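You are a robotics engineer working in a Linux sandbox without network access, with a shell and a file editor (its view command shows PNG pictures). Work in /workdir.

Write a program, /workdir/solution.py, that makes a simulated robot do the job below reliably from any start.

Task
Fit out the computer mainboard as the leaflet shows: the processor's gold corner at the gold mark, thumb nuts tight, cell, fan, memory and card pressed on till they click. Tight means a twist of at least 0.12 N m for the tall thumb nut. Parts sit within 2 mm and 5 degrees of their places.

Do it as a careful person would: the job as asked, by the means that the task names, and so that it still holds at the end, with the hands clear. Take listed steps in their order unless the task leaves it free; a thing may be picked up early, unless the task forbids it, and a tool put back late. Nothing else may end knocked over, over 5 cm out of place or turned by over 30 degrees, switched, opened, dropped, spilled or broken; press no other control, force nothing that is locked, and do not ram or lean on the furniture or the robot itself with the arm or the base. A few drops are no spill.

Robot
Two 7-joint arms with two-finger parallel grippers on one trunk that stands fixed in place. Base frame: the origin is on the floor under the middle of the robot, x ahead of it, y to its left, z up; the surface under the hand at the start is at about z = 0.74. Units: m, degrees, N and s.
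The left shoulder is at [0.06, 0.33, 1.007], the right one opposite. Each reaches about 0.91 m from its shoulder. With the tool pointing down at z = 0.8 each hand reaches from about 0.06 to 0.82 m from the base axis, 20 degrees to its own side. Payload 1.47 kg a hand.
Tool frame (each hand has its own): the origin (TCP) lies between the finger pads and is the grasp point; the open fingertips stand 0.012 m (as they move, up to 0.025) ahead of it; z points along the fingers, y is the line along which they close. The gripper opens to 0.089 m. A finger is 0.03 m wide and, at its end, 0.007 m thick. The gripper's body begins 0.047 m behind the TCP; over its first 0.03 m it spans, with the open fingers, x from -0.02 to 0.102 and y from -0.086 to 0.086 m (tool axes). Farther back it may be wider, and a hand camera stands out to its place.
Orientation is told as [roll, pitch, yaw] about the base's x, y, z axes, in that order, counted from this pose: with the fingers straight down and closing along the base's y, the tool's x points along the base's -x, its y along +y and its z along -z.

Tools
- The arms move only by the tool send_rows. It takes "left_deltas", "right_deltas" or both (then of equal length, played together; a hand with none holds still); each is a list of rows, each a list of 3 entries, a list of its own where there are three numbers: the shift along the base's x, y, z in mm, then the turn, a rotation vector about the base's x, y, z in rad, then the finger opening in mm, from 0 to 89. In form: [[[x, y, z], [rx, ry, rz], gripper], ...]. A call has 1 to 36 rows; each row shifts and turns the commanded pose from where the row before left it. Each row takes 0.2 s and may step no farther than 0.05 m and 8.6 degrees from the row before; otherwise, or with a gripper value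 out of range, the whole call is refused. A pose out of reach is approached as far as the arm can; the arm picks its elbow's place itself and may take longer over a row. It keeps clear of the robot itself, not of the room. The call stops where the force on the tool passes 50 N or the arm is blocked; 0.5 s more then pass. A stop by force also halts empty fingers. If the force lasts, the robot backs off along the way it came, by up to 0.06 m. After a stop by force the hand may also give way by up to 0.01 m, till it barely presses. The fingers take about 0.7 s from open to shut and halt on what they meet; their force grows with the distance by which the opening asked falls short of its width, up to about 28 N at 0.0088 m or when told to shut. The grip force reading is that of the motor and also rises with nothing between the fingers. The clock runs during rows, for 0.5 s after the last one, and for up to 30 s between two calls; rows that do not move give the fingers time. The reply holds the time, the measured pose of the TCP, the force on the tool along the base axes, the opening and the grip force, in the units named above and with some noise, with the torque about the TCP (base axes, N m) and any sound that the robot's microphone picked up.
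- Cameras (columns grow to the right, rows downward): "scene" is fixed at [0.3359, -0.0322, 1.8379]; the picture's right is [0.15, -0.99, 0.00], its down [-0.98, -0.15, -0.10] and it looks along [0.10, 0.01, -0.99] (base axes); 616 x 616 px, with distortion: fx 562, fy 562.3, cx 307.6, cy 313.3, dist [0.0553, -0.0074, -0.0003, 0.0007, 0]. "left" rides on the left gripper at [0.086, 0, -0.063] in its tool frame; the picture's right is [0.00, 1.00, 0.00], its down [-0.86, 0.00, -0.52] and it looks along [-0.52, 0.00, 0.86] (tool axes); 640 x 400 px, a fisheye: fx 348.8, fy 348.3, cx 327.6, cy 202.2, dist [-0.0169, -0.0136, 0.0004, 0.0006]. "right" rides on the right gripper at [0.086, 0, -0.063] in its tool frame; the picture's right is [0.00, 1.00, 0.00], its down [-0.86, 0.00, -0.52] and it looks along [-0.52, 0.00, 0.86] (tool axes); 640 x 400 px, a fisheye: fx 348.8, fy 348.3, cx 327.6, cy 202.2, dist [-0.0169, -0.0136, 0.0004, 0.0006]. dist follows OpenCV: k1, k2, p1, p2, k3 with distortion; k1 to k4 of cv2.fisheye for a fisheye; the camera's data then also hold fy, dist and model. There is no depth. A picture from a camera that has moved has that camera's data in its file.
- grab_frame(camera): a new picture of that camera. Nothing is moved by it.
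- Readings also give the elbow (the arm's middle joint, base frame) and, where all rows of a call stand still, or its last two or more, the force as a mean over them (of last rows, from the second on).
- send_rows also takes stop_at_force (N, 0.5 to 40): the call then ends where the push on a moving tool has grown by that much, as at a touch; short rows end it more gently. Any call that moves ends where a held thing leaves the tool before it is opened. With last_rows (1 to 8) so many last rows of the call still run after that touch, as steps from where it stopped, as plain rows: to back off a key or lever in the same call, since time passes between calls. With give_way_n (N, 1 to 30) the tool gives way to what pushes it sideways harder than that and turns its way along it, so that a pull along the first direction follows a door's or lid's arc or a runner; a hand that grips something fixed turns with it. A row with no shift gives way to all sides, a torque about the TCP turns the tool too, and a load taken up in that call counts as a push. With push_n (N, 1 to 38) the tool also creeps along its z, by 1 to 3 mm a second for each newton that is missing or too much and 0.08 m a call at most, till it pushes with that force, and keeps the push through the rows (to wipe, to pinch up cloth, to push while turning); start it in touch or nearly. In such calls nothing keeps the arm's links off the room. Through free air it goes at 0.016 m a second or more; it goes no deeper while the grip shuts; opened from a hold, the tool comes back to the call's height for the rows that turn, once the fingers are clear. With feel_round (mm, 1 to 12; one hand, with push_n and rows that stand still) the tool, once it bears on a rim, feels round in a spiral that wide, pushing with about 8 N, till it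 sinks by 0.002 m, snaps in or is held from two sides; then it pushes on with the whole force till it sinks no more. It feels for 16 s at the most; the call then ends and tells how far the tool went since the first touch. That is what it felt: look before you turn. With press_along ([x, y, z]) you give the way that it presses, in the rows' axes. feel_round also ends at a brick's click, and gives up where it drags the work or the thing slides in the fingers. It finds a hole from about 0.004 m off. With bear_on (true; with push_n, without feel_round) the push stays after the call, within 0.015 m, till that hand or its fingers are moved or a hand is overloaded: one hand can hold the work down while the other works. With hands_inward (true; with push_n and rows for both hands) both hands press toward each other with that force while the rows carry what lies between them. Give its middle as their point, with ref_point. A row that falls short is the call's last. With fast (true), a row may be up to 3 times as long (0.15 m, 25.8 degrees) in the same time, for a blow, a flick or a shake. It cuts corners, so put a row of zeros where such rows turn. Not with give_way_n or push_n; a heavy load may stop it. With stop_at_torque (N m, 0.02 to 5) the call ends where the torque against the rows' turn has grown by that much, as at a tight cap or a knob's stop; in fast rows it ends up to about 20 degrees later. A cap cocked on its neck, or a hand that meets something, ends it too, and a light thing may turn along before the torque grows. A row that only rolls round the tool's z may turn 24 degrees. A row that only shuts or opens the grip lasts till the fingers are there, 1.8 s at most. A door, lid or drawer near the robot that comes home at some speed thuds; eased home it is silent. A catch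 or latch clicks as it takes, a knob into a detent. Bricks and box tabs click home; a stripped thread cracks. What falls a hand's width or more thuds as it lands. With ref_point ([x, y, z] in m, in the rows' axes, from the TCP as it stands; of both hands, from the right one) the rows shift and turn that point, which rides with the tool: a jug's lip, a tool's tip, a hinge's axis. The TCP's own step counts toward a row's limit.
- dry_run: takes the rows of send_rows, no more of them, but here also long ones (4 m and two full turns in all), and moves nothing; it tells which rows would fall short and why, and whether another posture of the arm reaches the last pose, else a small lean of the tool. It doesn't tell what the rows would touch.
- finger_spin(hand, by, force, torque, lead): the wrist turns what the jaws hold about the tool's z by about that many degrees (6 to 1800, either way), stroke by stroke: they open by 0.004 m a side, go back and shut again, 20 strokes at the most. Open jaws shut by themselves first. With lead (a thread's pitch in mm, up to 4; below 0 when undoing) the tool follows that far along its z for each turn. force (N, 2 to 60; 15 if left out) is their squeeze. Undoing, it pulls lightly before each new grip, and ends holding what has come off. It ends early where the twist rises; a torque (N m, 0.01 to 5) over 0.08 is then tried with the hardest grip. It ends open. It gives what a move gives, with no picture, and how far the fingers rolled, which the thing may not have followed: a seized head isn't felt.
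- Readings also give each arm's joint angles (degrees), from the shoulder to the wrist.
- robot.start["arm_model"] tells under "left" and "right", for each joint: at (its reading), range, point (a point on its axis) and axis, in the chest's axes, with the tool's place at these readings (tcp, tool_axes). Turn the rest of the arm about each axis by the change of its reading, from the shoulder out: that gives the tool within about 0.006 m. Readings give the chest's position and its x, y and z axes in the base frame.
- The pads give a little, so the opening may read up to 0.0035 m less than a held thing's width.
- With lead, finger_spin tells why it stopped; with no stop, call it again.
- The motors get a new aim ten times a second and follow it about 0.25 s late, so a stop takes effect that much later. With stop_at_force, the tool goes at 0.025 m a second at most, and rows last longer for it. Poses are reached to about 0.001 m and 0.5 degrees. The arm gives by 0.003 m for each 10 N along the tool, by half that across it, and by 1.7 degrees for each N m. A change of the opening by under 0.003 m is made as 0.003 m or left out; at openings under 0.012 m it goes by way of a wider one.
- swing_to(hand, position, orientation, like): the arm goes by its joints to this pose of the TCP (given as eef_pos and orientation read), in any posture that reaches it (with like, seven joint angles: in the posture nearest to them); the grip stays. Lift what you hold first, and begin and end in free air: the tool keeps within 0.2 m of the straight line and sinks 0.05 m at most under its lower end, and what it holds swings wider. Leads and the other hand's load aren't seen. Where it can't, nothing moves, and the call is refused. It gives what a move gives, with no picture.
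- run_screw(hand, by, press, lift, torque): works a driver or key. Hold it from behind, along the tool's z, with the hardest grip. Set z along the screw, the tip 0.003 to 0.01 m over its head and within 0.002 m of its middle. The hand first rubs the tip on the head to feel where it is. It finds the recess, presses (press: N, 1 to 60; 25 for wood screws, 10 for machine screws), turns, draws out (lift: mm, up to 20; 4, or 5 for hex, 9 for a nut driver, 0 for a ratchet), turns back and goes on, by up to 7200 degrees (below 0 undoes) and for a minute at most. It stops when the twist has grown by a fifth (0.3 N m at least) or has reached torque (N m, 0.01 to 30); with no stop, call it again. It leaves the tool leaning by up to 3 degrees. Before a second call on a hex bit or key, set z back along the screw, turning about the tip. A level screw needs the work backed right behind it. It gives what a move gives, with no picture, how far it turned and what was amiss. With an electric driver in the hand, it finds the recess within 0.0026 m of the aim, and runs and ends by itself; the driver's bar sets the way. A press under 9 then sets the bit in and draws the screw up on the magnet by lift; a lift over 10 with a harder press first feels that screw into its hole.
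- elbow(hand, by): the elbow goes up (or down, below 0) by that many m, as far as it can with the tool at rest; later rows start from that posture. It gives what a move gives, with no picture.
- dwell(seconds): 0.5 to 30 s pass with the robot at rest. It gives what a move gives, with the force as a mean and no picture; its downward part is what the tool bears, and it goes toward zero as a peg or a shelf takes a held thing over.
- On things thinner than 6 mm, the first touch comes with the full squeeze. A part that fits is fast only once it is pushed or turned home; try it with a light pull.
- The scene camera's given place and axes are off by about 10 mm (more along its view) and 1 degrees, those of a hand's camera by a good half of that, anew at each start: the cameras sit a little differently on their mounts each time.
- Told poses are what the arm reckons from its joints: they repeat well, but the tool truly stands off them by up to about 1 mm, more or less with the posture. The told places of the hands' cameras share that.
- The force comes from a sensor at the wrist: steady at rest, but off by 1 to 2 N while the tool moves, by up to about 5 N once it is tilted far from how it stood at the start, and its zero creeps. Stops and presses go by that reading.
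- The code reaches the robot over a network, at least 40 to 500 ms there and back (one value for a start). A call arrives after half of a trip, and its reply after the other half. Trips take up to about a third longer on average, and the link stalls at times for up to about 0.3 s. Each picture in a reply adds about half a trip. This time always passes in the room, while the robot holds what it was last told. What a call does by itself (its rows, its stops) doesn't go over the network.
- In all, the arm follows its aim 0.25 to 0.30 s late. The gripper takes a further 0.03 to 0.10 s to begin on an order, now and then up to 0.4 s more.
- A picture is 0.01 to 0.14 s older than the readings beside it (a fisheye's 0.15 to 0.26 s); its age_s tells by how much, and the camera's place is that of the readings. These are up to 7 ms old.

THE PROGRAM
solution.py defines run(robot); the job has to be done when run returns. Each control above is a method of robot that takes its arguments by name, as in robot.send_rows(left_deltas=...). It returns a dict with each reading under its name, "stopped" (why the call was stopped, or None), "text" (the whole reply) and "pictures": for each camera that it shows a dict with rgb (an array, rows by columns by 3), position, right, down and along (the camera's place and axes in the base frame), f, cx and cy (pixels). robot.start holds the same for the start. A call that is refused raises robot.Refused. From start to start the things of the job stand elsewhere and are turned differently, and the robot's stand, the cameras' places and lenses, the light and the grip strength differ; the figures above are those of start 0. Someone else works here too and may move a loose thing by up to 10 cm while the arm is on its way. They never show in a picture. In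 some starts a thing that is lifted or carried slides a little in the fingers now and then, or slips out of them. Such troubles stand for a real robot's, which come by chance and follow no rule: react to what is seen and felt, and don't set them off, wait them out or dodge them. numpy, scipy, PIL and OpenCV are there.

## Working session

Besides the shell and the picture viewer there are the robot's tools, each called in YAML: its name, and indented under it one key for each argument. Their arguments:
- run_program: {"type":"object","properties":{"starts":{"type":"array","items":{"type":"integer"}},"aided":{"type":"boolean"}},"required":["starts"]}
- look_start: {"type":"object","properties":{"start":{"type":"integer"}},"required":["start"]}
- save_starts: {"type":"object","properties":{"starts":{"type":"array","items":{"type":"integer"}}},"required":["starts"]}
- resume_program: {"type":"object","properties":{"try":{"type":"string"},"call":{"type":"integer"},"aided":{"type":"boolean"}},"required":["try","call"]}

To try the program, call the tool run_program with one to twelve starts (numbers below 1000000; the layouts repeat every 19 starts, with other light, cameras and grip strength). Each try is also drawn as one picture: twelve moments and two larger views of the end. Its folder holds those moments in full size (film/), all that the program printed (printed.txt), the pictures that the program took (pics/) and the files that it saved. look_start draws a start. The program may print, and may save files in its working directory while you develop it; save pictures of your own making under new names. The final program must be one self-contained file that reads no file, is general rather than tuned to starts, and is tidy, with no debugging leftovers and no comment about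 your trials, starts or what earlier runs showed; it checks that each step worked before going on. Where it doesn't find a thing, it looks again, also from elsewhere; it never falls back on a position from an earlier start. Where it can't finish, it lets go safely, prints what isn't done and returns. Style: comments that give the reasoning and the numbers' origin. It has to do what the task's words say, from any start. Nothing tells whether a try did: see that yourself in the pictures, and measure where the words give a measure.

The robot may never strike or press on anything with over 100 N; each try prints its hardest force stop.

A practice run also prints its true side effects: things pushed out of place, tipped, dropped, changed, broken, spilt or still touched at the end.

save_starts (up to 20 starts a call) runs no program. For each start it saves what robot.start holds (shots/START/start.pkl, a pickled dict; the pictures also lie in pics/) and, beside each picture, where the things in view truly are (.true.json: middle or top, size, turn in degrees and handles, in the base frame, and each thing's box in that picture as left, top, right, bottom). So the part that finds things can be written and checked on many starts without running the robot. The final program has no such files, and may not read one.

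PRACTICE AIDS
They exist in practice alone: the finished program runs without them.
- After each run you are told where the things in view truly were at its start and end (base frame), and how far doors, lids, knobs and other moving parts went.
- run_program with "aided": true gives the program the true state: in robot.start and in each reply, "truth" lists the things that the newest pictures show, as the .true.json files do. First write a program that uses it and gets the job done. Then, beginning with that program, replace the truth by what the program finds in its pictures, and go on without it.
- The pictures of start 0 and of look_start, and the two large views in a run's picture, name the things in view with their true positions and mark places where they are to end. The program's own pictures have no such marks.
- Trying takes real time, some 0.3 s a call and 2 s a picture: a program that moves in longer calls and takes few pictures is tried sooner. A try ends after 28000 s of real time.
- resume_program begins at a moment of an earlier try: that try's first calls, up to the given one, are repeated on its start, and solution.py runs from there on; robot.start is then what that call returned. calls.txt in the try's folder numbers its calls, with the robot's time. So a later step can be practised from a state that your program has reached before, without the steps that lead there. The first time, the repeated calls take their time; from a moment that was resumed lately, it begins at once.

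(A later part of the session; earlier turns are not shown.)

```bash
cd /workdir && cat src/50_search.py src/60_grips.py
```

```text
# ---------------------------------------------------------------------------
# Finding things
# ---------------------------------------------------------------------------


class Rest:
    """A way for a thing to lie. The pose counts from the support under the thing's middle, and
    it may be turned by any of the yaws. It tilts by about the wobble, as on a peg or a mat's edge.
    What has fallen among other things may be propped up at any height, and tilt much more."""

    def __init__(self, pose=np.eye(4), yaws=(0, 360), wobble=0.3):
        self.pose, self.yaws, self.wobble = pose, yaws, wobble
        self.propped, self.flat = False, None

    def fallen(self, propped):
        rest = Rest(self.pose, self.yaws, 15 if propped else max(self.wobble, 6))
        rest.propped, rest.flat = propped, self
        return rest


ROUND = (0, 1)


class Kind:
    """What one sort of thing looks like. It is sought where its hue (weights and least value)
    or, without one, any edge shows densely within the window (mm). The slack (mm) sets how
    finely. A turn by the symmetry about its z leaves it as it was; round things get 15 degrees.
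    A small, plain outline fits clutter rather well, so a greater share of it has to match.
    The toppled rests are only looked for after a mishap. The ends are a turn that swaps two like ends."""

    def __init__(self, name, shape, rests, symmetry, slack, window, hue=None, density=0.1, share=0.35, toppled=(), ends=()):
        self.name, self.shape, self.rests, self.slack, self.share = name, shape, rests, slack, share
        self.symmetry, self.window, self.hue, self.density = symmetry, window, hue, density
        self.fallen, self.propped = ([rest.fallen(propped) for rest in (*rests, *toppled)] for propped in (False, True))
        self.ends = [np.eye(4), *ends]
        self.turns = np.array([end @ turn(z=angle) for end in self.ends for angle in range(0, 360, symmetry)])
        corners = np.concatenate(shape.boxes)
        self.middle = (corners.min(0) + corners.max(0)) / 2
        edges = apply(rests[0].pose, shape.pieces[:, 0])
        self.radius, self.height = max(norm(edges[:, :2], axis=1)), np.median(edges[:, 2])

    def aligned(self, pose, like):
        """Of the poses that look the same as this one, the nearest to the other."""
        pose = max((pose @ end for end in self.ends), key=lambda turned: turned[:3, 2] @ like[:3, 2])
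        between = pose[:3, :3].T @ like[:3, :3]
        angle = np.degrees(np.arctan2(between[1, 0] - between[0, 1], between[0, 0] + between[1, 1]))
        return pose @ turn(z=angle if self.symmetry <= 15 else self.symmetry * round(angle / self.symmetry))


class Thing:
    def __init__(self, kind, pose, rest=None, counts=(0, 0), views=()):
        self.kind, self.pose, self.rest = kind, pose, rest or kind.rests[0]
        self.views, self.looks = list(views), 0  # the pictures that show it, and how often it has been examined
        visible, matching = counts
        self.share, self.evidence = matching / max(visible, 1), matching - BY_CHANCE * visible

    @property
    def middle(self):
        return apply(self.pose, self.kind.middle)

    @property
    def foot(self):
        """The point of its support from which its rest counts."""
        return place_of(self.pose @ inv(self.rest.pose))

    @property
    def solids(self):
        return solids(self.pose, self.kind.shape.boxes)

    def overlaps(self, others):
        return bool(others) and gaps(self.solids, np.concatenate([other.solids for other in others]), 0).min() < -2.5


def on_side(radius, height, side=90):
    return shift(z=radius) @ turn(y=side) @ shift(z=-height / 2)


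BY_CHANCE = 0.33  # the share of a wrong outline that may meet edges all the same
NUT_LYING = shift(z=7.5) @ turn(y=83.6) @ shift(z=-22.5)  # on its tip and the rim of its knob
CARD_FACE_UP = shift(0, 31, 1.5) @ turn(x=90)
CARD_FACE_DOWN = shift(0, -31, 10.7) @ turn(y=4.8) @ turn(x=-90)  # on its bracket and its cooler

MAINBOARD = Kind('mainboard', BOARD, [Rest(shift(z=TRAY))], 360, 5, 60, (GREEN, 0.1))
LEAFLET = Kind('leaflet', leaflet_shape(), [Rest(LEAFLET_LEAN, (-15, 15))], 360, 5, 30)
PEG_MAT = Kind('peg mat', peg_mat_shape(), [Rest()], 360, 8, 60, (-GOLD, -0.08), 0.4)
CLIP_MAT = Kind('clip mat', clip_mat_shape(), [Rest(yaws=(0, 180))], 180, 8, 60, (-GOLD, -0.08), 0.4)
MATS = PEG_MAT, CLIP_MAT
PROCESSOR = Kind('processor', processor_shape(), [Rest()], 360, 2.5, 45, (GREEN, 0.12), toppled=[Rest(over(4.4), (0, 90))])
CELL = Kind('cell', cell_shape(), [Rest(yaws=ROUND)], 15, 1.5, 24, density=0.2, share=0.55,
            toppled=[Rest(over(3.2), ROUND), Rest(on_side(10, 3.2), (0, 180))])
SPACER = Kind('spacer', spacer_shape(), [Rest(yaws=ROUND)], 15, 1.3, 12, density=0.3, share=0.66,
              toppled=[Rest(on_side(6, 12), (0, 180))], ends=[over(12)])
SINK = Kind('heat sink', sink_shape(), [Rest(yaws=(0, 180))], 180, 3, 50, density=0.45)
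NUT = Kind('thumb nut', nut_shape(), [Rest(NUT_LYING, wobble=6), Rest(yaws=ROUND, wobble=2)], 15, 2.3, 18, density=0.3, share=0.42,
           toppled=[Rest(over(45), ROUND, 2)])
FAN = Kind('fan', fan_shape(), [Rest(yaws=(0, 90))], 90, 3, 25, (BLUE, 0.25), toppled=[Rest(over(15), (0, 90)), Rest(on_side(28, 15))])
STICK = Kind('memory stick', stick_shape(), [Rest(wobble=3)], 360, 3, 25, (RED, 0.5), share=0.42,
             toppled=[Rest(on_side(3.4, 33.5, side)) for side in (90, -90)])
CARD = Kind('card', card_shape(), [Rest(CARD_FACE_UP, wobble=5), Rest(CARD_FACE_DOWN, wobble=5)], 360, 3.5, 35, (BLUE, 0.25))

SIDEWAYS = 240  # farther to the side of a camera, things are too small and too much hidden
CLOSE_BY = 12  # the radius within which a thing is sought finely, where it has been seen before


def level(z):
    """A floor that has this height everywhere."""
    return lambda place: z


def promising(kind, view, centre, radius, z, pitch):
    """The places round the centre where this picture may show the middle of such a thing."""
    eye = view.pose[:2, 3]
    if norm(centre - eye) > radius + SIDEWAYS:
        return np.zeros((0, 2))
    low = np.maximum(centre - radius, eye - SIDEWAYS) - kind.window
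    high = np.minimum(centre + radius, eye + SIDEWAYS) + kind.window
    grid = lattice(low[0], high[0], low[1], high[1], pitch)
    points = at_height(grid, z + kind.height)
    colours, shown = view.plan(points)
    brightness, density = colours.mean(-1) + 20, kind.density
    if view.changed is not None:
        cue, density = view.is_new(view.pixels(apply(inv(view.pose), points))) > 0, 0.4
    elif kind.hue is None:
        cue = norm(cv2.morphologyEx(colours, cv2.MORPH_GRADIENT, np.ones((3, 3))), axis=-1) > 0.2 * brightness
    else:
        cue = colours @ kind.hue[0] > kind.hue[1] * brightness
    cue &= cv2.erode(np.uint8(shown), np.ones((3, 3))) > 0
    window = int(kind.window / pitch) | 1
    dense = (cv2.blur(np.float32(cue), (window, window)) > density) | (radius <= CLOSE_BY)
    return grid[dense & shown & (norm(grid - centre, axis=-1) <= radius) & (norm(grid - eye, axis=-1) <= SIDEWAYS)]


def guesses(kind, rests, view, centre, radius, floor):
    """Rough poses of such a thing round the centre, each with its score."""
    slack = kind.slack / 2 if radius <= CLOSE_BY else kind.slack
    places = promising(kind, view, centre[:2], radius, floor(centre), 1.5 * slack)
    tiles = np.floor(places / np.clip(1.8 * kind.radius, 15, 100))
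    for tile in np.unique(tiles, axis=0):
        here = places[(tiles == tile).all(1)]
        middle = here.mean(0)
        support = shift(*middle, floor(middle))
        for rest in rests:
            for yaw in np.arange(*rest.yaws, np.degrees(1.7 * slack / kind.radius)):
                pose = support @ turn(z=yaw) @ rest.pose
                scores = sweep(kind.shape, view, pose, here - middle, slack)
                yield scores.max(), Thing(kind, shift(*(here[scores.argmax()] - middle)) @ pose, rest)


def fitted_to(views, guess, floor, older=()):
    """The thing near the guess that best fits the nearest three pictures and the older ones, or None."""
    kind, rest, foot, pose = guess.kind, guess.rest, guess.foot, guess.pose
    eyes = sorted((v for v in views if v.shows(apply(inv(v.pose), foot), fingers=False)),
                  key=lambda view: norm(place_of(view.pose) - foot))[:3] + list(older)
    if not eyes:
        return None
    if not rest.propped:
        # The guess slides along the line of sight onto the support that is really under it.
        sight = foot - place_of(eyes[0].pose)
        pose = shift(*sight * (floor(foot) - foot[2]) / sight[2]) @ pose
    lift = 0.6 + 0.4 * rest.wobble
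    pose, _ = refine(kind.shape, eyes, pose, [8, 8, lift, rest.wobble, rest.wobble, 10], (int(4 + 2 * kind.slack), 5, 3, 2))
    visible, matching = np.sum([matches(view, kind.shape, inv(view.pose) @ pose) for view in eyes], 0)
    # A few edges match anywhere, so at least two thirds of one whole outline are asked for.
    visible = max(visible, 0.67 * len(kind.shape.seen_from(apply(inv(pose), place_of(eyes[0].pose)))))
    return Thing(kind, pose, rest, (visible, matching), eyes) if matching > BY_CHANCE * visible else None


def best_of(things):
    return max(filter(None, things), key=lambda thing: thing.evidence, default=None)


def search(kind, rests, views, floor, known, centre, radius, last_seen=None, older=()):
    """The best match of this kind round the centre, clear of the known things, or None."""
    taken = [thing for thing in known if thing.kind not in MATS or kind in MATS]
    views = [view.without(taken) for view in views]
    rough = [scored for view in views for scored in guesses(kind, rests, view, centre, radius, floor)]
    tried = [last_seen] if last_seen else []
    for _, guess in sorted(rough, key=lambda scored: -scored[0])[:200]:
        if len(tried) < 10 and not any(alike(guess, other) for other in tried) and not guess.overlaps(taken):
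            tried.append(guess)

    def best_fit(candidates):
        fits = (fitted_to(views, guess, floor, older) for guess in candidates)
        return best_of(fit for fit in fits if fit and not fit.overlaps(taken))

    # A fit can catch on a highlight or a shadow, so it is begun again from all round.
    found = best_fit(tried)
    for size in 0.8, 2.2, 2.2, 0.8:
        if found and (size < 1 or found.share < 0.75):
            nudged = [Thing(kind, shift(*nudge) @ found.pose, found.rest) for nudge in circle(0, 0, size * kind.slack, 6)]
            found = best_of([found, best_fit(nudged)])
    return found if found and found.share > kind.share else None


def shows_plus(cell):
    """Whether the face of the cell that is up has the dark plus sign in its middle."""
    face = cell.pose if cell.pose[2, 2] > 0 else cell.pose @ over(3.2)
    shades = []
    for view in cell.views[:2]:
        middle, ring = (view.colours(apply(face, at_height(circle(0, 0, radius, 8), 3.2))).mean(-1) for radius in (0.5, 6.5))
        if len(middle) and len(ring):
            shades.append(middle.min() / np.median(ring))
    return min(shades, default=0) < 0.87


def alike(a, b):
    return a.rest is b.rest and norm(a.middle - b.middle) < 3 * a.kind.slack and apart(a.pose, b.pose)[1] < 20


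# ---------------------------------------------------------------------------
# Ways to hold the parts
# ---------------------------------------------------------------------------


def gripper(opening, width=None):
    """The hand as boxes in the tool's frame, for all openings between these two."""
    width = opening if width is None else width
    tip, inner, outer = max(tip_z(opening), tip_z(width)), width / 2, opening / 2
    finger = [box(-16, 16, inner, outer + 7, tip - 6, tip), box(-16, 16, inner, outer + 14, tip - 48, tip - 6),
              box(-20, 20, inner, outer + 45, -65, -25)]
    body = [box(-20, 20, -52, 52, -65, -47), box(-38, 38, -52, 52, -130, -65), box(30, 106, -22, 22, -130, -47),
            box(-45, 45, -45, 45, -290, -130)]
    return finger + [opposite(b) for b in finger] + body


# What a grip is good for: fitting the part, offering it to the other hand, or only shifting it.
# A makeshift holds less of the part, and is for getting it out of a tight place.
FIT, OFFER, SHIFT, MAKESHIFT = range(4)


class Grip:
    """The tool's pose in a part's frame. The jaws come in open by the play beyond the part's
    width. With feel, the fingertips go down till they touch, as there is little to take."""

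    def __init__(self, pose, width, play, use, cost, feel):
        self.pose, self.width, self.play, self.use, self.cost, self.feel = pose, width, play, use, cost, feel
        self.open, self.release = width + play, width + min(play, 7)
        self.shut = max(width - 10, 0)  # 8.8 mm short of the width gives the full force


def pinches(frame, yaws, leans, width, rise, play=12, use=FIT, cost=0.0, feel=False):
    """Grips from above the frame, with the lowest corner of the pads at the height of its origin.
    Leaning lengthens the arm's reach, but the pads then overlap the part, which rises above their
    corner, only in a wedge. That wedge's centre is put over the origin."""
    for yaw, lean in itertools.product(yaws, leans):
        ahead = np.clip(rise / 3 / np.tan(np.radians(lean + 1e-3)), 4, 15)
        before, after = frame @ turn(z=yaw), shift(x=-ahead) @ hand(0, lean) @ shift(15, 0, -tip_z(width))
        yield Grip(before @ after, width, play, use, cost + lean / 6, feel)
        for aside in (0,) if lean else (0, -7, 7, -12, 12):
            pose = before @ shift(aside, 0, min(0.3 * rise, 2.5)) @ after
            yield Grip(pose, width, min(play, 6), MAKESHIFT, cost + lean / 6 + abs(aside) / 9, feel)


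LEANS = 0, 8, 16, 24, 32, 40
ALONG_X, ALONG_Y, ALL_ROUND = (0, 180), (90, 270), (0, 90, 180, 270)
ON_SIDE, OTHER_SIDE, CARD_FACE, CARD_BACK = turn(y=-90), turn(y=90), turn(x=-90), turn(x=90)
GRIPS = {
    # By its lid, with the fingertips on the green rim, so that they stay clear of the socket.
    # Where its edges stand free, it can be taken by them, from either side.
    PROCESSOR: [*pinches(shift(z=1.7), ALL_ROUND, LEANS[:3], 30.2, 2.7, play=4, feel=True),
                *pinches(shift(z=-2.5), ALL_ROUND, LEANS[:2], 37.5, 6, use=SHIFT),
                *pinches(over(3.3), ALL_ROUND, LEANS[:2], 37.5, 6, use=OFFER)],
    # Two hands can hold the cell's rim at once if one of them uses only a corner of its pads.
    CELL: [*pinches(shift(z=0.5), [0], LEANS[:2], 20, 2.7), *pinches(shift(z=0.3), [0], LEANS[2:5], 20, 2.7, use=SHIFT),
           *pinches(shift(3, 0, -2.5), [0], LEANS[4:], 20, 2.7, use=SHIFT), *pinches(over(2.7), [0], LEANS[:1], 20, 2.7, use=OFFER)],
    # A toppled spacer is offered at the very edge of the pads, which leaves its other end free.
    SPACER: [*pinches(shift(z=5), [0], LEANS, 12, 7), *pinches(shift(z=8), [0], LEANS[:2], 12, 4, play=6, cost=4),
             *(grip for grip in pinches(shift(z=-10.5) @ ON_SIDE @ shift(z=-4), ALONG_X, LEANS[:1], 12, 10, 10, OFFER) if grip.use == OFFER),
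             *pinches(shift(z=6) @ ON_SIDE @ shift(z=-4), ALL_ROUND, LEANS, 12, 10, 10, SHIFT)],
    SINK: [*pinches(shift(z=16), (0, 90), LEANS[:4], 55.5, 17, play=14)],
    # The knob is taken above the heat sink's pins. A lying nut is taken by its shaft, or failing
    # that by its knob or end to end, to be laid down at a better place.
    NUT: [*pinches(shift(z=35.5), [0], LEANS[:4], 17.7, 9.5, play=8.5),
          *pinches(shift(z=10) @ ON_SIDE @ shift(z=-3.8), ALONG_X, LEANS, 9.8, 8.7, 16, OFFER, feel=True),
          *pinches(shift(z=16) @ ON_SIDE @ shift(z=-3.8), ALONG_X, LEANS, 9.8, 8.7, 12, OFFER, 1, feel=True),
          *pinches(over(18), [0], LEANS[:4], 9.8, 18, 16, OFFER),
          *pinches(shift(z=39) @ ON_SIDE @ shift(z=-4), ALONG_X, LEANS, 17.7, 12, 12, SHIFT),
          *pinches(shift(z=22.5) @ ON_SIDE @ shift(z=-2.5), ALONG_Y, LEANS, 45, 7, 14, SHIFT)],
    FAN: [*pinches(shift(z=3), [0], LEANS[:4], 55.8, 12, play=16),
          *(grip for frame in (over(12), shift(z=7.5) @ ON_SIDE @ shift(z=6)) for grip in pinches(frame, ALONG_X, LEANS[:3], 55.8, 12, 16, OFFER))],
    # Only the thin ends of the fingers fit between two sticks on the board. A stick that lies
    # flat is taken by its edges, near an end so as to leave its middle to the other hand.
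    STICK: [*pinches(shift(z=25), ALONG_Y, range(0, 33, 4), 6.8, 8.5, play=14),
            *pinches(shift(z=28), ALONG_Y, range(0, 33, 4), 6.8, 5.5, play=14, cost=0.5),
            *(grip for side in (ON_SIDE, OTHER_SIDE) for y, use in ((-42, OFFER), (42, OFFER), (0, SHIFT))
              for grip in pinches(shift(0, y, 16.75) @ side @ shift(z=-2.4), ALONG_Y, LEANS[:3], 33.5, 5.8, 12, use, feel=True))],
    # The card is fitted by its cooler and picked up by its port or, face down, by its edges.
    CARD: [*pinches(shift(8.3, 3.85, 35), ALONG_X, LEANS[:3], 9.3, 13, play=16),
           *pinches(shift(-47.6, 2.8, 30.6) @ CARD_FACE, ALONG_Y, LEANS[:4], 19.4, 11, 12, OFFER),
           *pinches(shift(-39, 4, 30.6) @ CARD_FACE, ALONG_X, LEANS[:1], 17.1, 9, 12, OFFER, 2),
           *pinches(shift(8.3, 3, 34.2) @ CARD_FACE, ALONG_X, LEANS[:4], 27.9, 5.5, 12, SHIFT),
           *pinches(shift(8.3, 3.2, 34.2) @ CARD_FACE, ALONG_Y, LEANS[:4], 35.8, 5.3, 10, SHIFT),
           *pinches(shift(-38, 4.5, 26.2) @ CARD_BACK, ALONG_X, LEANS[:1], 52.4, 5, 14, OFFER)],
}
# The shut fingers, set on top of the cell.
FINGERTIPS = [grip for grip in pinches(shift(z=3.2), [0], LEANS[:3], 0, 0.1, play=0) if grip.use == FIT]
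```

```bash
cd /workdir && cat src/70_plan.py devrun.py
```

```text
# ---------------------------------------------------------------------------
# What is where, and how a part gets to its place
# ---------------------------------------------------------------------------


class Scene:
    def __init__(self):
        self.board = None
        self.things = []  # all that lies about
        self.mounted = []  # the kind of each fitted part, and its pose on the board
        self.snags = []  # the tool's poses at which a grip has failed

    def fitted(self):
        return [Thing(kind, self.board @ place) for kind, place in self.mounted]

    def known(self, but=None):
        if self.board is None:
            return []
        return [Thing(MAINBOARD, self.board), *self.fitted(), *(thing for thing in self.things if thing is not but)]

    def loose(self, kind):
        return [thing for thing in self.things if thing.kind is kind]

    def solids(self, but=None):
        table = solids(shift(z=TABLE_Z), [box(-2000, 2000, -2000, 2000, -1000, 0)])
        return np.concatenate([table, *(thing.solids for thing in self.known(but))])

    def floor(self, place):
        """The height of the table, board, mat or pedestal at this place. Pegs and clips carry nothing."""
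        z = TABLE_Z + TRAY * (np.abs(apply(inv(self.board), [*place[:2], TABLE_Z])[:2]).max() < 96)
        for mat in (thing for thing in self.things if thing.kind in MATS):
            x, y, _ = apply(inv(mat.pose), [*place[:2], TABLE_Z])
            for low, high in mat.kind.shape.boxes:
                if min((high - low)[:2]) > 11 and low[0] - 2 < x < high[0] + 2 and low[1] - 2 < y < high[1] + 2:
                    z = max(z, TABLE_Z + high[2])
        return z

    def settle(self, thing):
        """Corrects what the pictures tell badly of a part: its tilt, which side is up, and its height."""
        kind, rest = thing.kind, thing.rest
        if rest.flat:
            support = shift(*thing.foot) @ turn(z=yaw_of(thing.pose @ inv(rest.pose)))
            flat = fitted_to([], Thing(kind, support @ rest.pose, rest.flat), self.floor, thing.views)
            if flat and flat.share > thing.share - 0.07:
                thing.pose = flat.pose
        if rest.flat and kind is CELL and abs(thing.pose[2, 2]) > 0.5 and shows_plus(thing) != (thing.pose[2, 2] > 0):
            rests = kind.propped if rest.propped else kind.fallen
            thing.pose, thing.rest = thing.pose @ over(3.2), rests[int(thing.pose[2, 2] > 0)]
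        supports = self.solids()[:2]
        thing.pose = shift(z=np.clip(-gaps(thing.solids, supports).min() - 0.3, 0, 4)) @ thing.pose
        return thing


def effort(arm, tools, boxes, obstacles):
    """How awkward each of these tool poses is for work from above; infinite where impossible."""
    cost = np.full(len(tools), np.inf)
    upright = np.flatnonzero((tools[:, 2, 2] < -0.65) & (np.abs(tools[:, 2, 1]) < 0.25))
    if not len(upright):
        return cost
    tools = tools[upright]
    # The arm also has to come in from above, and to have some reach left for corrections.
    above = tools.copy()
    above[:, :3, 3] += 6 * unit((tools[:, :3, 3] - arm.chain.shoulder) * [1, 1, 0]) + HOVER * UP
    joints = arm.chain.solve([tools, above]).reshape(2, -1, 7)
    stretched = np.maximum(40 - joints[..., 3].min(0), 0) / 15
    wound_up = np.maximum(np.abs(joints[0, :, 6]) - 100, 0) / 50
    room = gaps(solids(tools, boxes), obstacles, 4).min(1)
    tight = np.sum((4 - room) ** 2, 1) / 4
    # The wrist keeps clear of the other arm, and of the wall on the right.
    wrists = tools[:, :2, 3] - 250 * tools[:, :2, 2]
    barred = (room.min(1) < 0) | (wrists[:, 1] < np.minimum(tools[:, 1, 3], -350) - 20)
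    for name, parking in PARKING.items():
        barred |= (name != arm.name) & (norm(wrists - parking[:2, 3], axis=1) < 220)
    cost[upright] = np.where(barred | np.isnan(stretched), np.inf, stretched + wound_up + tight + 15 * np.abs(tools[:, 2, 1]))
    return cost


def choices(arms, kind, poses, grips, obstacles, releasing=False, snags=()):
    """For each arm and grip that can do it, the least effort to hold a part at one of these
    poses, and that pose, turned by whichever of the part's symmetries suits."""
    poses = (np.array(poses)[:, None] @ kind.turns).reshape(-1, 4, 4)
    best = {}
    for arm, grip in itertools.product(arms, grips):
        tools = poses @ grip.pose
        cost = effort(arm, tools, gripper(grip.release if releasing else grip.open, grip.width), obstacles)
        for snag in snags:  # what has failed is rather tried from another side
            cost += 3 * ((norm(tools[:, :3, 3] - place_of(snag), axis=1) < 15) & (tools[:, :3, 1] @ snag[:3, 1] > 0.85))
        if np.isfinite(cost.min()):
            best[arm, grip] = cost.min() + grip.cost, poses[cost.argmin()]
    return best


def meeting(giver, offer, taker, hold, kind, obstacles):
    """The effort of the easiest hand-over, and the part's pose at it as the giver's grip and as
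    the taker's counts it. The tools lean equally to both sides, each towards its own arm."""
    holds = kind.turns @ hold.pose
    between = gaps(solids(holds, gripper(hold.open, hold.width)), solids(offer.pose, gripper(offer.open, offer.width)), 10)
    room = between.min((1, 2))
    best = np.inf, None, None
    if room.max() < 2:
        return best
    own, other = offer.pose[:3, 2], holds[:, :3, 2]
    across = unit(own - other) * (1 if giver.name == 'right' else -1)
    down = unit(np.cross(np.cross(across, own + other - 0.01 * offer.pose[:3, 0]), across))
    upright = np.tile(np.eye(4), (len(holds), 1, 1))
    upright[:, :3, :3] = np.stack([np.cross(across, -down), across, -down], 1)
    upright[:, :3, 3] = -np.einsum('nij,nj->ni', upright[:, :3, :3], (holds[:, :3, 3] + place_of(offer.pose)) / 2)
    # Before the board's near edge both arms reach well, and nothing would fall on the board.
    for extra, (x, z, yaw) in enumerate(itertools.product((420, 470), (850, 900), (0, 25, -25))):
        poses = shift(x, 0, z) @ turn(z=yaw) @ upright
        cost = np.where(room < 2, np.inf, (10 - room) / 4 + extra / 10)
        for arm, tools, grip in (giver, poses @ offer.pose, offer), (taker, poses @ holds, hold):
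            joints = arm.chain.solve([tools, tools @ shift(z=-80)]).reshape(2, -1, 7)
            cost += np.nan_to_num(np.maximum(np.abs(joints[..., 6]).max(0) - 100, 0) / 50, nan=np.inf)
            cost[gaps(solids(tools, gripper(grip.open)), obstacles).min((1, 2)) < 20] = np.inf
        if cost.min() < best[0]:
            best = cost.min(), poses[cost.argmin()], poses[cost.argmin()] @ kind.turns[cost.argmin()]
        if best[0] < (10 - room.max()) / 4 + 1:
            break
    return best


class Plan:
    """A part is taken at the start by an arm with a grip, perhaps handed over, and put down at
    the goal: its place on the board if the plan is final, else a better place on the table."""

    def __init__(self, cost, arm, grip, start, goal, handover=None, final=True):
        self.cost, self.arm, self.grip, self.start, self.goal = cost, arm, grip, start, goal
        self.handover, self.final = handover, final


def direct_plan(kind, takes, puts, obstacles):
    """The easiest plan that joins one of the ways to take a part to one of those to fit it."""
    best = Plan(np.inf, *[None] * 4)
    for (arm, grip), (cost, start) in sorted(takes.items(), key=lambda item: item[1][0]):
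        for (other, hold), (more, goal) in sorted(puts.items(), key=lambda item: item[1][0]):
            if cost + more >= best.cost:
                break
            if other is arm and hold is grip:
                best = Plan(cost + more, arm, grip, start, goal)
            elif other is not arm and grip.use == OFFER:
                passing, given, taken = meeting(arm, grip, other, hold, kind, obstacles)
                if cost + more + passing < best.cost:
                    best = Plan(cost + more + passing, arm, grip, start, goal, (hold, given, taken))
    return best


def free_spots(scene, but):
    """Places on the table within easy reach of both arms, those with the most room first."""
    spots = at_height(lattice(340, 560, -240, 240, 20).reshape(-1, 2), TABLE_Z)
    probes = solids([shift(*spot) for spot in spots], [box(-1, 1, -1, 1, 1, 3)])
    room = gaps(probes, scene.solids(but)[1:], 90).min((1, 2))
    return spots[np.argsort(norm(spots[:, :2] - (440, 0), axis=1) / 20 - room)]


def resting_place(scene, arm):
    """A pose in which the arm can lay down what it holds: as such a part lies, or else on its foot."""
    kind, spot = arm.load.kind, shift(*free_spots(scene, None)[0])
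    for rest in [rest.pose for rest in kind.fallen] + [np.eye(4)]:
        poses = np.array([spot @ turn(z=yaw) @ rest @ turned for yaw in range(0, 360, 30) for turned in kind.turns])
        cost = effort(arm, shift(z=4) @ poses @ inv(arm.load.pose), gripper(arm.grip.open, arm.grip.width), scene.solids())
        if np.isfinite(cost.min()):
            return poses[cost.argmin()]
    # It is held so askew that none of these can be had.
    upright = spot @ hand(0) @ arm.load.pose
    return shift(z=TABLE_Z - heights(solids(upright, kind.shape.boxes))[0].min()) @ upright


DETOUR = 8.0  # the effort that putting a part down and taking it anew is worth


def plan_for(scene, arms, thing, places, only_aside=False):
    """The easiest plan to get this part to one of these places on the board, or None."""
    kind, obstacles = thing.kind, scene.solids(but=thing)
    grips = [grip for grip in GRIPS[kind] if grip.use != MAKESHIFT]
    spot = shift(*free_spots(scene, thing)[0])
    upside_down = tilt_of(thing.pose) > 140
    if upside_down:  # it is turned over from hand to hand, and laid down to be looked at anew
        goals = [spot @ shift(z=3) @ turn(z=yaw) for yaw in range(0, kind.symmetry, 45)]
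        puts = choices(arms, kind, goals, [grip for grip in grips if grip.use != OFFER and not grip.feel], obstacles)
    else:
        puts = choices(arms, kind, scene.board @ places, [grip for grip in grips if grip.use == FIT], obstacles, True)
    for at_hand in grips, [grip for grip in GRIPS[kind] if grip.use == MAKESHIFT]:
        takes = choices(arms, kind, [thing.pose], at_hand, obstacles, snags=scene.snags)
        best = direct_plan(kind, {} if only_aside else takes, puts, obstacles)
        best.final = not upside_down
        for (arm, grip), (cost, start) in sorted(takes.items(), key=lambda item: item[1][0])[:3]:
            if cost + DETOUR >= best.cost:
                break
            # The part keeps the side up that it has.
            lying = thing.rest.pose @ inv(thing.pose) @ start
            for yaw in range(0, 360, 45):
                goal = spot @ turn(z=yaw) @ lying
                down = effort(arm, np.array([shift(z=0.5) @ goal @ grip.pose]), gripper(grip.open, grip.width), obstacles)[0]
                if cost + down + DETOUR < best.cost:
                    onward = direct_plan(kind, choices(arms, kind, [goal], grips, obstacles), puts, obstacles)
                    # An upright stick would fall over on the table, which costs a hand-over.
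                    total = cost + down + onward.cost + DETOUR * (3 if kind is STICK and tilt_of(goal) < 45 else 1)
                    if total < best.cost:
                        best = Plan(total, arm, grip, start, goal, final=False)
        if np.isfinite(best.cost):
            return best
    return None


def nudge_for(scene, arms, thing):
    """The best way to push a part that no hand can take, or to tip it over, with a fingertip:
    the arm, its opening, and the tool's first and last pose. None if there is no way."""
    obstacles = scene.solids(but=thing)
    bottom, top = np.min(heights(thing.solids)), np.max(heights(thing.solids))
    walls = obstacles[heights(obstacles)[1] > bottom + 4]
    best, back = (np.inf, None), np.arange(2, 110, 2.0)
    for bearing in range(0, 360, 15):
        ahead = turn(z=bearing)[:3, 0]
        path = np.array([shift(*by * ahead) @ thing.pose for by in range(0, 31, 5)])
        room = gaps(solids(path, thing.kind.shape.boxes), walls, 20).min((1, 2))
        steps = np.cumprod(room > min(room[0], 0) - 1).sum() - 1
        if steps < 2:
            continue
        for yaw, opening, z in itertools.product(ALL_ROUND, (0, 40, WIDE_OPEN), (bottom + 1.5, (bottom + top) / 2, top - 2.5)):
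            # The fingertip is drawn back from the part's middle till it is clear of it.
            tool = shift(*thing.middle[:2], z) @ hand(bearing + yaw) @ shift(0, -(opening / 2 + 3.5) * (opening > 0), -tip_z(opening))
            tools = np.tile(tool, (len(back), 1, 1))
            tools[:, :3, 3] -= back[:, None] * ahead
            first = tools[(gaps(solids(tools, gripper(opening)), thing.solids, 2).min((1, 2)) > 1.5).argmax()]
            way = np.array([shift(*by * ahead) @ first for by in np.linspace(0, 5 * steps + 2, 4)])
            tried = sum(apart(first, snag)[0] < 8 for snag in scene.snags)
            for arm in arms:
                if 6 * tried - room[steps] < best[0]:
                    cost = effort(arm, way, gripper(opening), obstacles).max() + 6 * tried - room[steps]
                    if cost < best[0]:
                        best = cost, (arm, opening, way[0], way[-1])
    return best[1]
"""Development wrapper: runs the concatenated sources with logging, and can let parts fall on purpose."""
import os
os.environ['OMP_NUM_THREADS']='1'; os.environ['OPENBLAS_NUM_THREADS']='1'
import glob,sys,types,pickle,time,traceback,functools,json
import numpy as np, cv2
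cv2.setNumThreads(1)
np.set_printoptions(precision=1,suppress=True,linewidth=200)
SRC=''.join(open(f).read() for f in sorted(glob.glob('/workdir/src/*.py')))
open('snapshot.py','w').write(SRC)
M=types.ModuleType('main'); sys.modules['main']=M; exec(compile(SRC,os.path.abspath('snapshot.py'),'exec'),M.__dict__)
from main import *
from rec import Rec,log
CFG=json.load(open('/workdir/inject.json'))
try: START=int(os.getcwd().split('start')[-1].split('_')[0])
except ValueError: START=0
RNG=np.random.default_rng(START+CFG.get('seed',0))
NAMES={PROCESSOR:'processor',CELL:'coin cell',SPACER:'nylon spacer',SINK:'finned heat sink',NUT:'tall thumb nut',FAN:'square fan',STICK:'memory stick',CARD:'network card'}
S=types.SimpleNamespace(r=None,job=None,last=None,stack=[],views=[],drop=None,tightened=0)
def ps(p): return '%s yaw %.1f tilt %.1f'%(place_of(p).round(1),yaw_of(p),tilt_of(p))
def tr(thing):
    T=[t for t in S.r.truth or [] if t['name']==NAMES.get(thing.kind)]
    if not T: return ''
    t=min(T,key=lambda t:norm(np.multiply(t['centre'],1000)-thing.middle))
    return ' TRUE-mid %s tilt %s yaw %s'%((np.multiply(t['centre'],1000)-thing.middle).round(1),t.get('tilt'),t.get('yaw'))
def ri(t): return (t.kind.rests+t.kind.fallen+t.kind.propped).index(t.rest)
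def ts(t): return 'None' if t is None else '%s %s share %.2f ev %.0f rest %d%s'%(t.kind.name,ps(t.pose),t.share,t.evidence,ri(t),'B'*t.rest.propped)+tr(t)
def gname(kind,g): return 'g%d(%s w%.0f c%.1f)'%(GRIPS[kind].index(g),'FOSM'[g.use],g.width,g.cost)
def wrap(owner,name,before=None,after=None):
    f=getattr(owner,name)
    @functools.wraps(f)
    def g(*a,**k):
        S.stack.append(name); t=time.process_time()
        try:
            if before: before(*a,**k)
            r=f(*a,**k)
        finally: S.stack.pop()
        S.cpu=time.process_time()-t
        if after: after(r,*a,**k)
        return r
    setattr(owner,name,g)
def keep(r,*a,**k): S.last=r
def seen(v,arm):
    j=S.job
    d=dict(n=S.r.n,arm=arm.name,tool=v.tool,pose=arm.pose,opening=v.opening,mount=arm.camera.mount,balance=arm.camera.balance,stack=list(S.stack),truth=S.r.truth,focus=v.focus,centre=v.centre,dist=v.dist,
        board=j.scene.board,loads={a.name:(a.load.kind.name,a.load.pose,GRIPS[a.load.kind].index(a.grip),a.pose,a.opening) for a in j.arms if a.load},
        things=[(t.kind.name,t.pose,ri(t)) for t in j.scene.things],mounted=[(k.name,p) for k,p in j.scene.mounted])
    with open('views.pkl','ab') as f: pickle.dump(d,f)

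# ---- staged mishaps
swing=Arm.swing
def dropping_swing(arm,joints):
    if arm.load and S.drop is not None and 'put_down' not in S.stack:
        goal=arm.chain.forward(joints[None])[0][0]
        if S.drop[0]=='any' or norm(goal[:2,3]-S.job.scene.board[:2,3])<130:
            part=S.drop[1]; S.drop=None; kind=arm.load.kind
            if swing(arm,arm.joints+part*(joints-arm.joints)):
                on=(unit((place_of(goal)-place_of(arm.pose))*[1,1,0])*8*(part<0.9)).tolist()
                log('@ DROP',kind.name,'at',place_of(inv(S.job.scene.board)@arm.held.pose))
                S.r.send_rows(**{arm.name+'_deltas':[[on,[0,0,0],arm.jaws]]+[[on,[0,0,0],min(arm.grip.width+20,88)]]*4})
                arm.aim=shift(*np.multiply(on,5))@arm.aim
                arm.send(arm.still(4))
    return swing(arm,joints)
Arm.swing=dropping_swing
fit=Job.fit
def fit_or_skip(j,kind):
    p=CFG.get('p',0); p=p.get(kind.name,p.get('*',0)) if isinstance(p,dict) else p
    S.drop=(('board',RNG.uniform(0.45,1)) if RNG.random()<CFG.get('board',0.7) else ('any',RNG.uniform(0.1,0.7))) if RNG.random()<p else None
    try: fit(j,kind)
    except Unfinished as e:
        if not CFG.get('skip'): raise
        log('@ GIVEUP',kind.name,e); j.withdraw(); j.free[kind].pop(); j.lost.clear(); j.doubted=[]
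        for t in j.scene.loose(kind)[len(j.free[kind]):]:
            t.kind=copy.copy(kind); j.scene.things.remove(t); t.kind=kind; j.scene.mounted.append((kind,inv(j.scene.board)@t.pose))
Job.fit=fit_or_skip
if 'order' in CFG:
    def work(j):
        for arm in reversed(j.arms): j.calibrate(arm)
        j.survey(SURVEY)
        for name,count in CFG['order'][START%len(CFG['order'])]:
            kind=[k for k in SEATS if k.name==name][0]; j.board_views=j.look_over_board()
            for _ in range(count): j.fit(kind)
    Job.work=work
tighten=Job.tighten
def some_tighten(j,home):
    if S.tightened>=CFG.get('tighten',99): return True
    r=tighten(j,home); S.tightened+=bool(r); return r
Job.tighten=some_tighten

wrap(M,'adjust',after=keep); wrap(Arm,'look',after=seen)
wrap(M,'polish',after=lambda r,c,*a:log('@ polish',ps(r[0]),'%.2f'%r[1],place_of(inv(STATED_MOUNT)@c.mount)))
wrap(Job,'touch_table',after=lambda r,*a:log('@ table %.2f'%r))
wrap(Job,'calibrate',before=lambda j,a:log('@ calibrate',a.name))
wrap(Job,'note',after=lambda r,j,t:log('@ note',r,ts(t)) if t else None)
wrap(Job,'find',after=lambda r,j,k,*a:log('@ find',k.name,r,'%.0fs'%S.cpu) if not r or S.cpu>10 else None)
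wrap(Job,'find_on_board',after=lambda r,j,k:log('@ find_on_board',k.name,r,'%.0fs'%S.cpu))
wrap(Job,'look_over_board')
wrap(Job,'survey',before=lambda j,p:log('@ survey',len(p)))
wrap(Job,'seek',before=lambda j,t:log('@ seek',t.kind.name,t.middle))
def chosen(r,j,kind):
    t,p=r; kind=t.kind; log('@ PLAN',kind.name,t.middle,p.arm.name,gname(kind,p.grip),'> '+gname(kind,p.handover[0]) if p.handover else '','' if p.final else 'STAGE','cost %.1f'%p.cost,'to',place_of(inv(j.scene.board)@p.goal),'%.0fs'%S.cpu,time.strftime('%H:%M:%S'))
wrap(Job,'choose',after=chosen)
wrap(Job,'examine',after=lambda r,j,a,t,h:log('@ examine',ts(r),'moved',None if r is None else r.middle-t.middle))
wrap(Job,'sight_board',after=lambda r,j,a,v:log('@ board',ps(j.scene.board),'%.2f of %d'%(share(S.last[1]),S.last[1][0][0]),S.last[0]))
def before_load(j,a,*v): S.before=a.load.pose
def after_load(r,j,a,*v):
    pads=shift(z=tip_z(a.grip.width)-4); d=inv(pads)@a.load.pose@inv(S.before)@pads
    n,m=matches(v[0],a.load.kind.shape,inv(a.camera.mount)@a.load.pose)
    log('@ load%d'%len(v),place_of(d),np.degrees(turn_between(np.eye(4),d)),'%d/%d'%(m,n),'foot',ps(inv(j.scene.board)@a.held.pose),tr(a.held))
wrap(Job,'sight_load',before=before_load,after=after_load)
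wrap(Arm,'take_hold',after=lambda r,a,t,g:log('@ hold',r,'%.1f of %.1f'%(a.opening,g.width),place_of(a.load.pose@g.pose) if r else ''))
def foot(a): return ps(inv(S.job.scene.board)@a.held.pose) if a.load else ''
wrap(Arm,'press',before=lambda a,l:log('@ press from',foot(a)),after=lambda r,a,l:log('@ pressed',r,foot(a)))
wrap(Arm,'release',before=lambda a,o:log('@ release',foot(a)))
wrap(Arm,'steer',after=lambda r,a,p,**k:log('@ lowered',r,foot(a)) if 'insert' in S.stack and k.get('stop_at_force') else None)
wrap(Job,'stroke_for',after=lambda r,j,n:log('@ stroke',r[0].name,gname(NUT,r[1]),len(r[2])))
wrap(Job,'shows_at_home',after=lambda r,j,a,k,p:log('@ IN PLACE',k.name,r,S.last[0],'%d/%d'%tuple(S.last[1][0][::-1]),tr(Thing(k,j.scene.board@p))))
wrap(Job,'attempt',after=lambda r,j,k:log('@ DONE',k.name) if r else None)
wrap(Job,'tighten',after=lambda r,*a:log('@ tightened',r))
M.print=lambda *a:(log('@ PRINT',*a),print(*a))
for n in ('pick_up','hand_over','put_down','insert','press_cell','tighten','show_load'): wrap(Job,n,before=lambda *a,n=n:log('@',n))
def told(e,*a): Exception.__init__(e,*a); log('@ setback',*a)
Setback.__init__=told
init=Job.__init__
def new(j,robot): S.job=j; init(j,robot)
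Job.__init__=new
def run(robot):
    S.r=Rec(robot); t=time.time(); pickle.dump({k:v for k,v in robot.start.items() if k!='pictures'},open('start.pkl','wb'))
    try: M.run(S.r)
    except Exception: log('@ CRASH',traceback.format_exc()); print(traceback.format_exc()[-600:])
    log('@ END left:',{k.name:len(f) for k,f in S.job.free.items() if f},'calls',S.r.n,'%.0f s wall, %.0f s cpu'%(time.time()-t,time.process_time()),'%d MB'%(__import__('resource').getrusage(0).ru_maxrss/1024))
```

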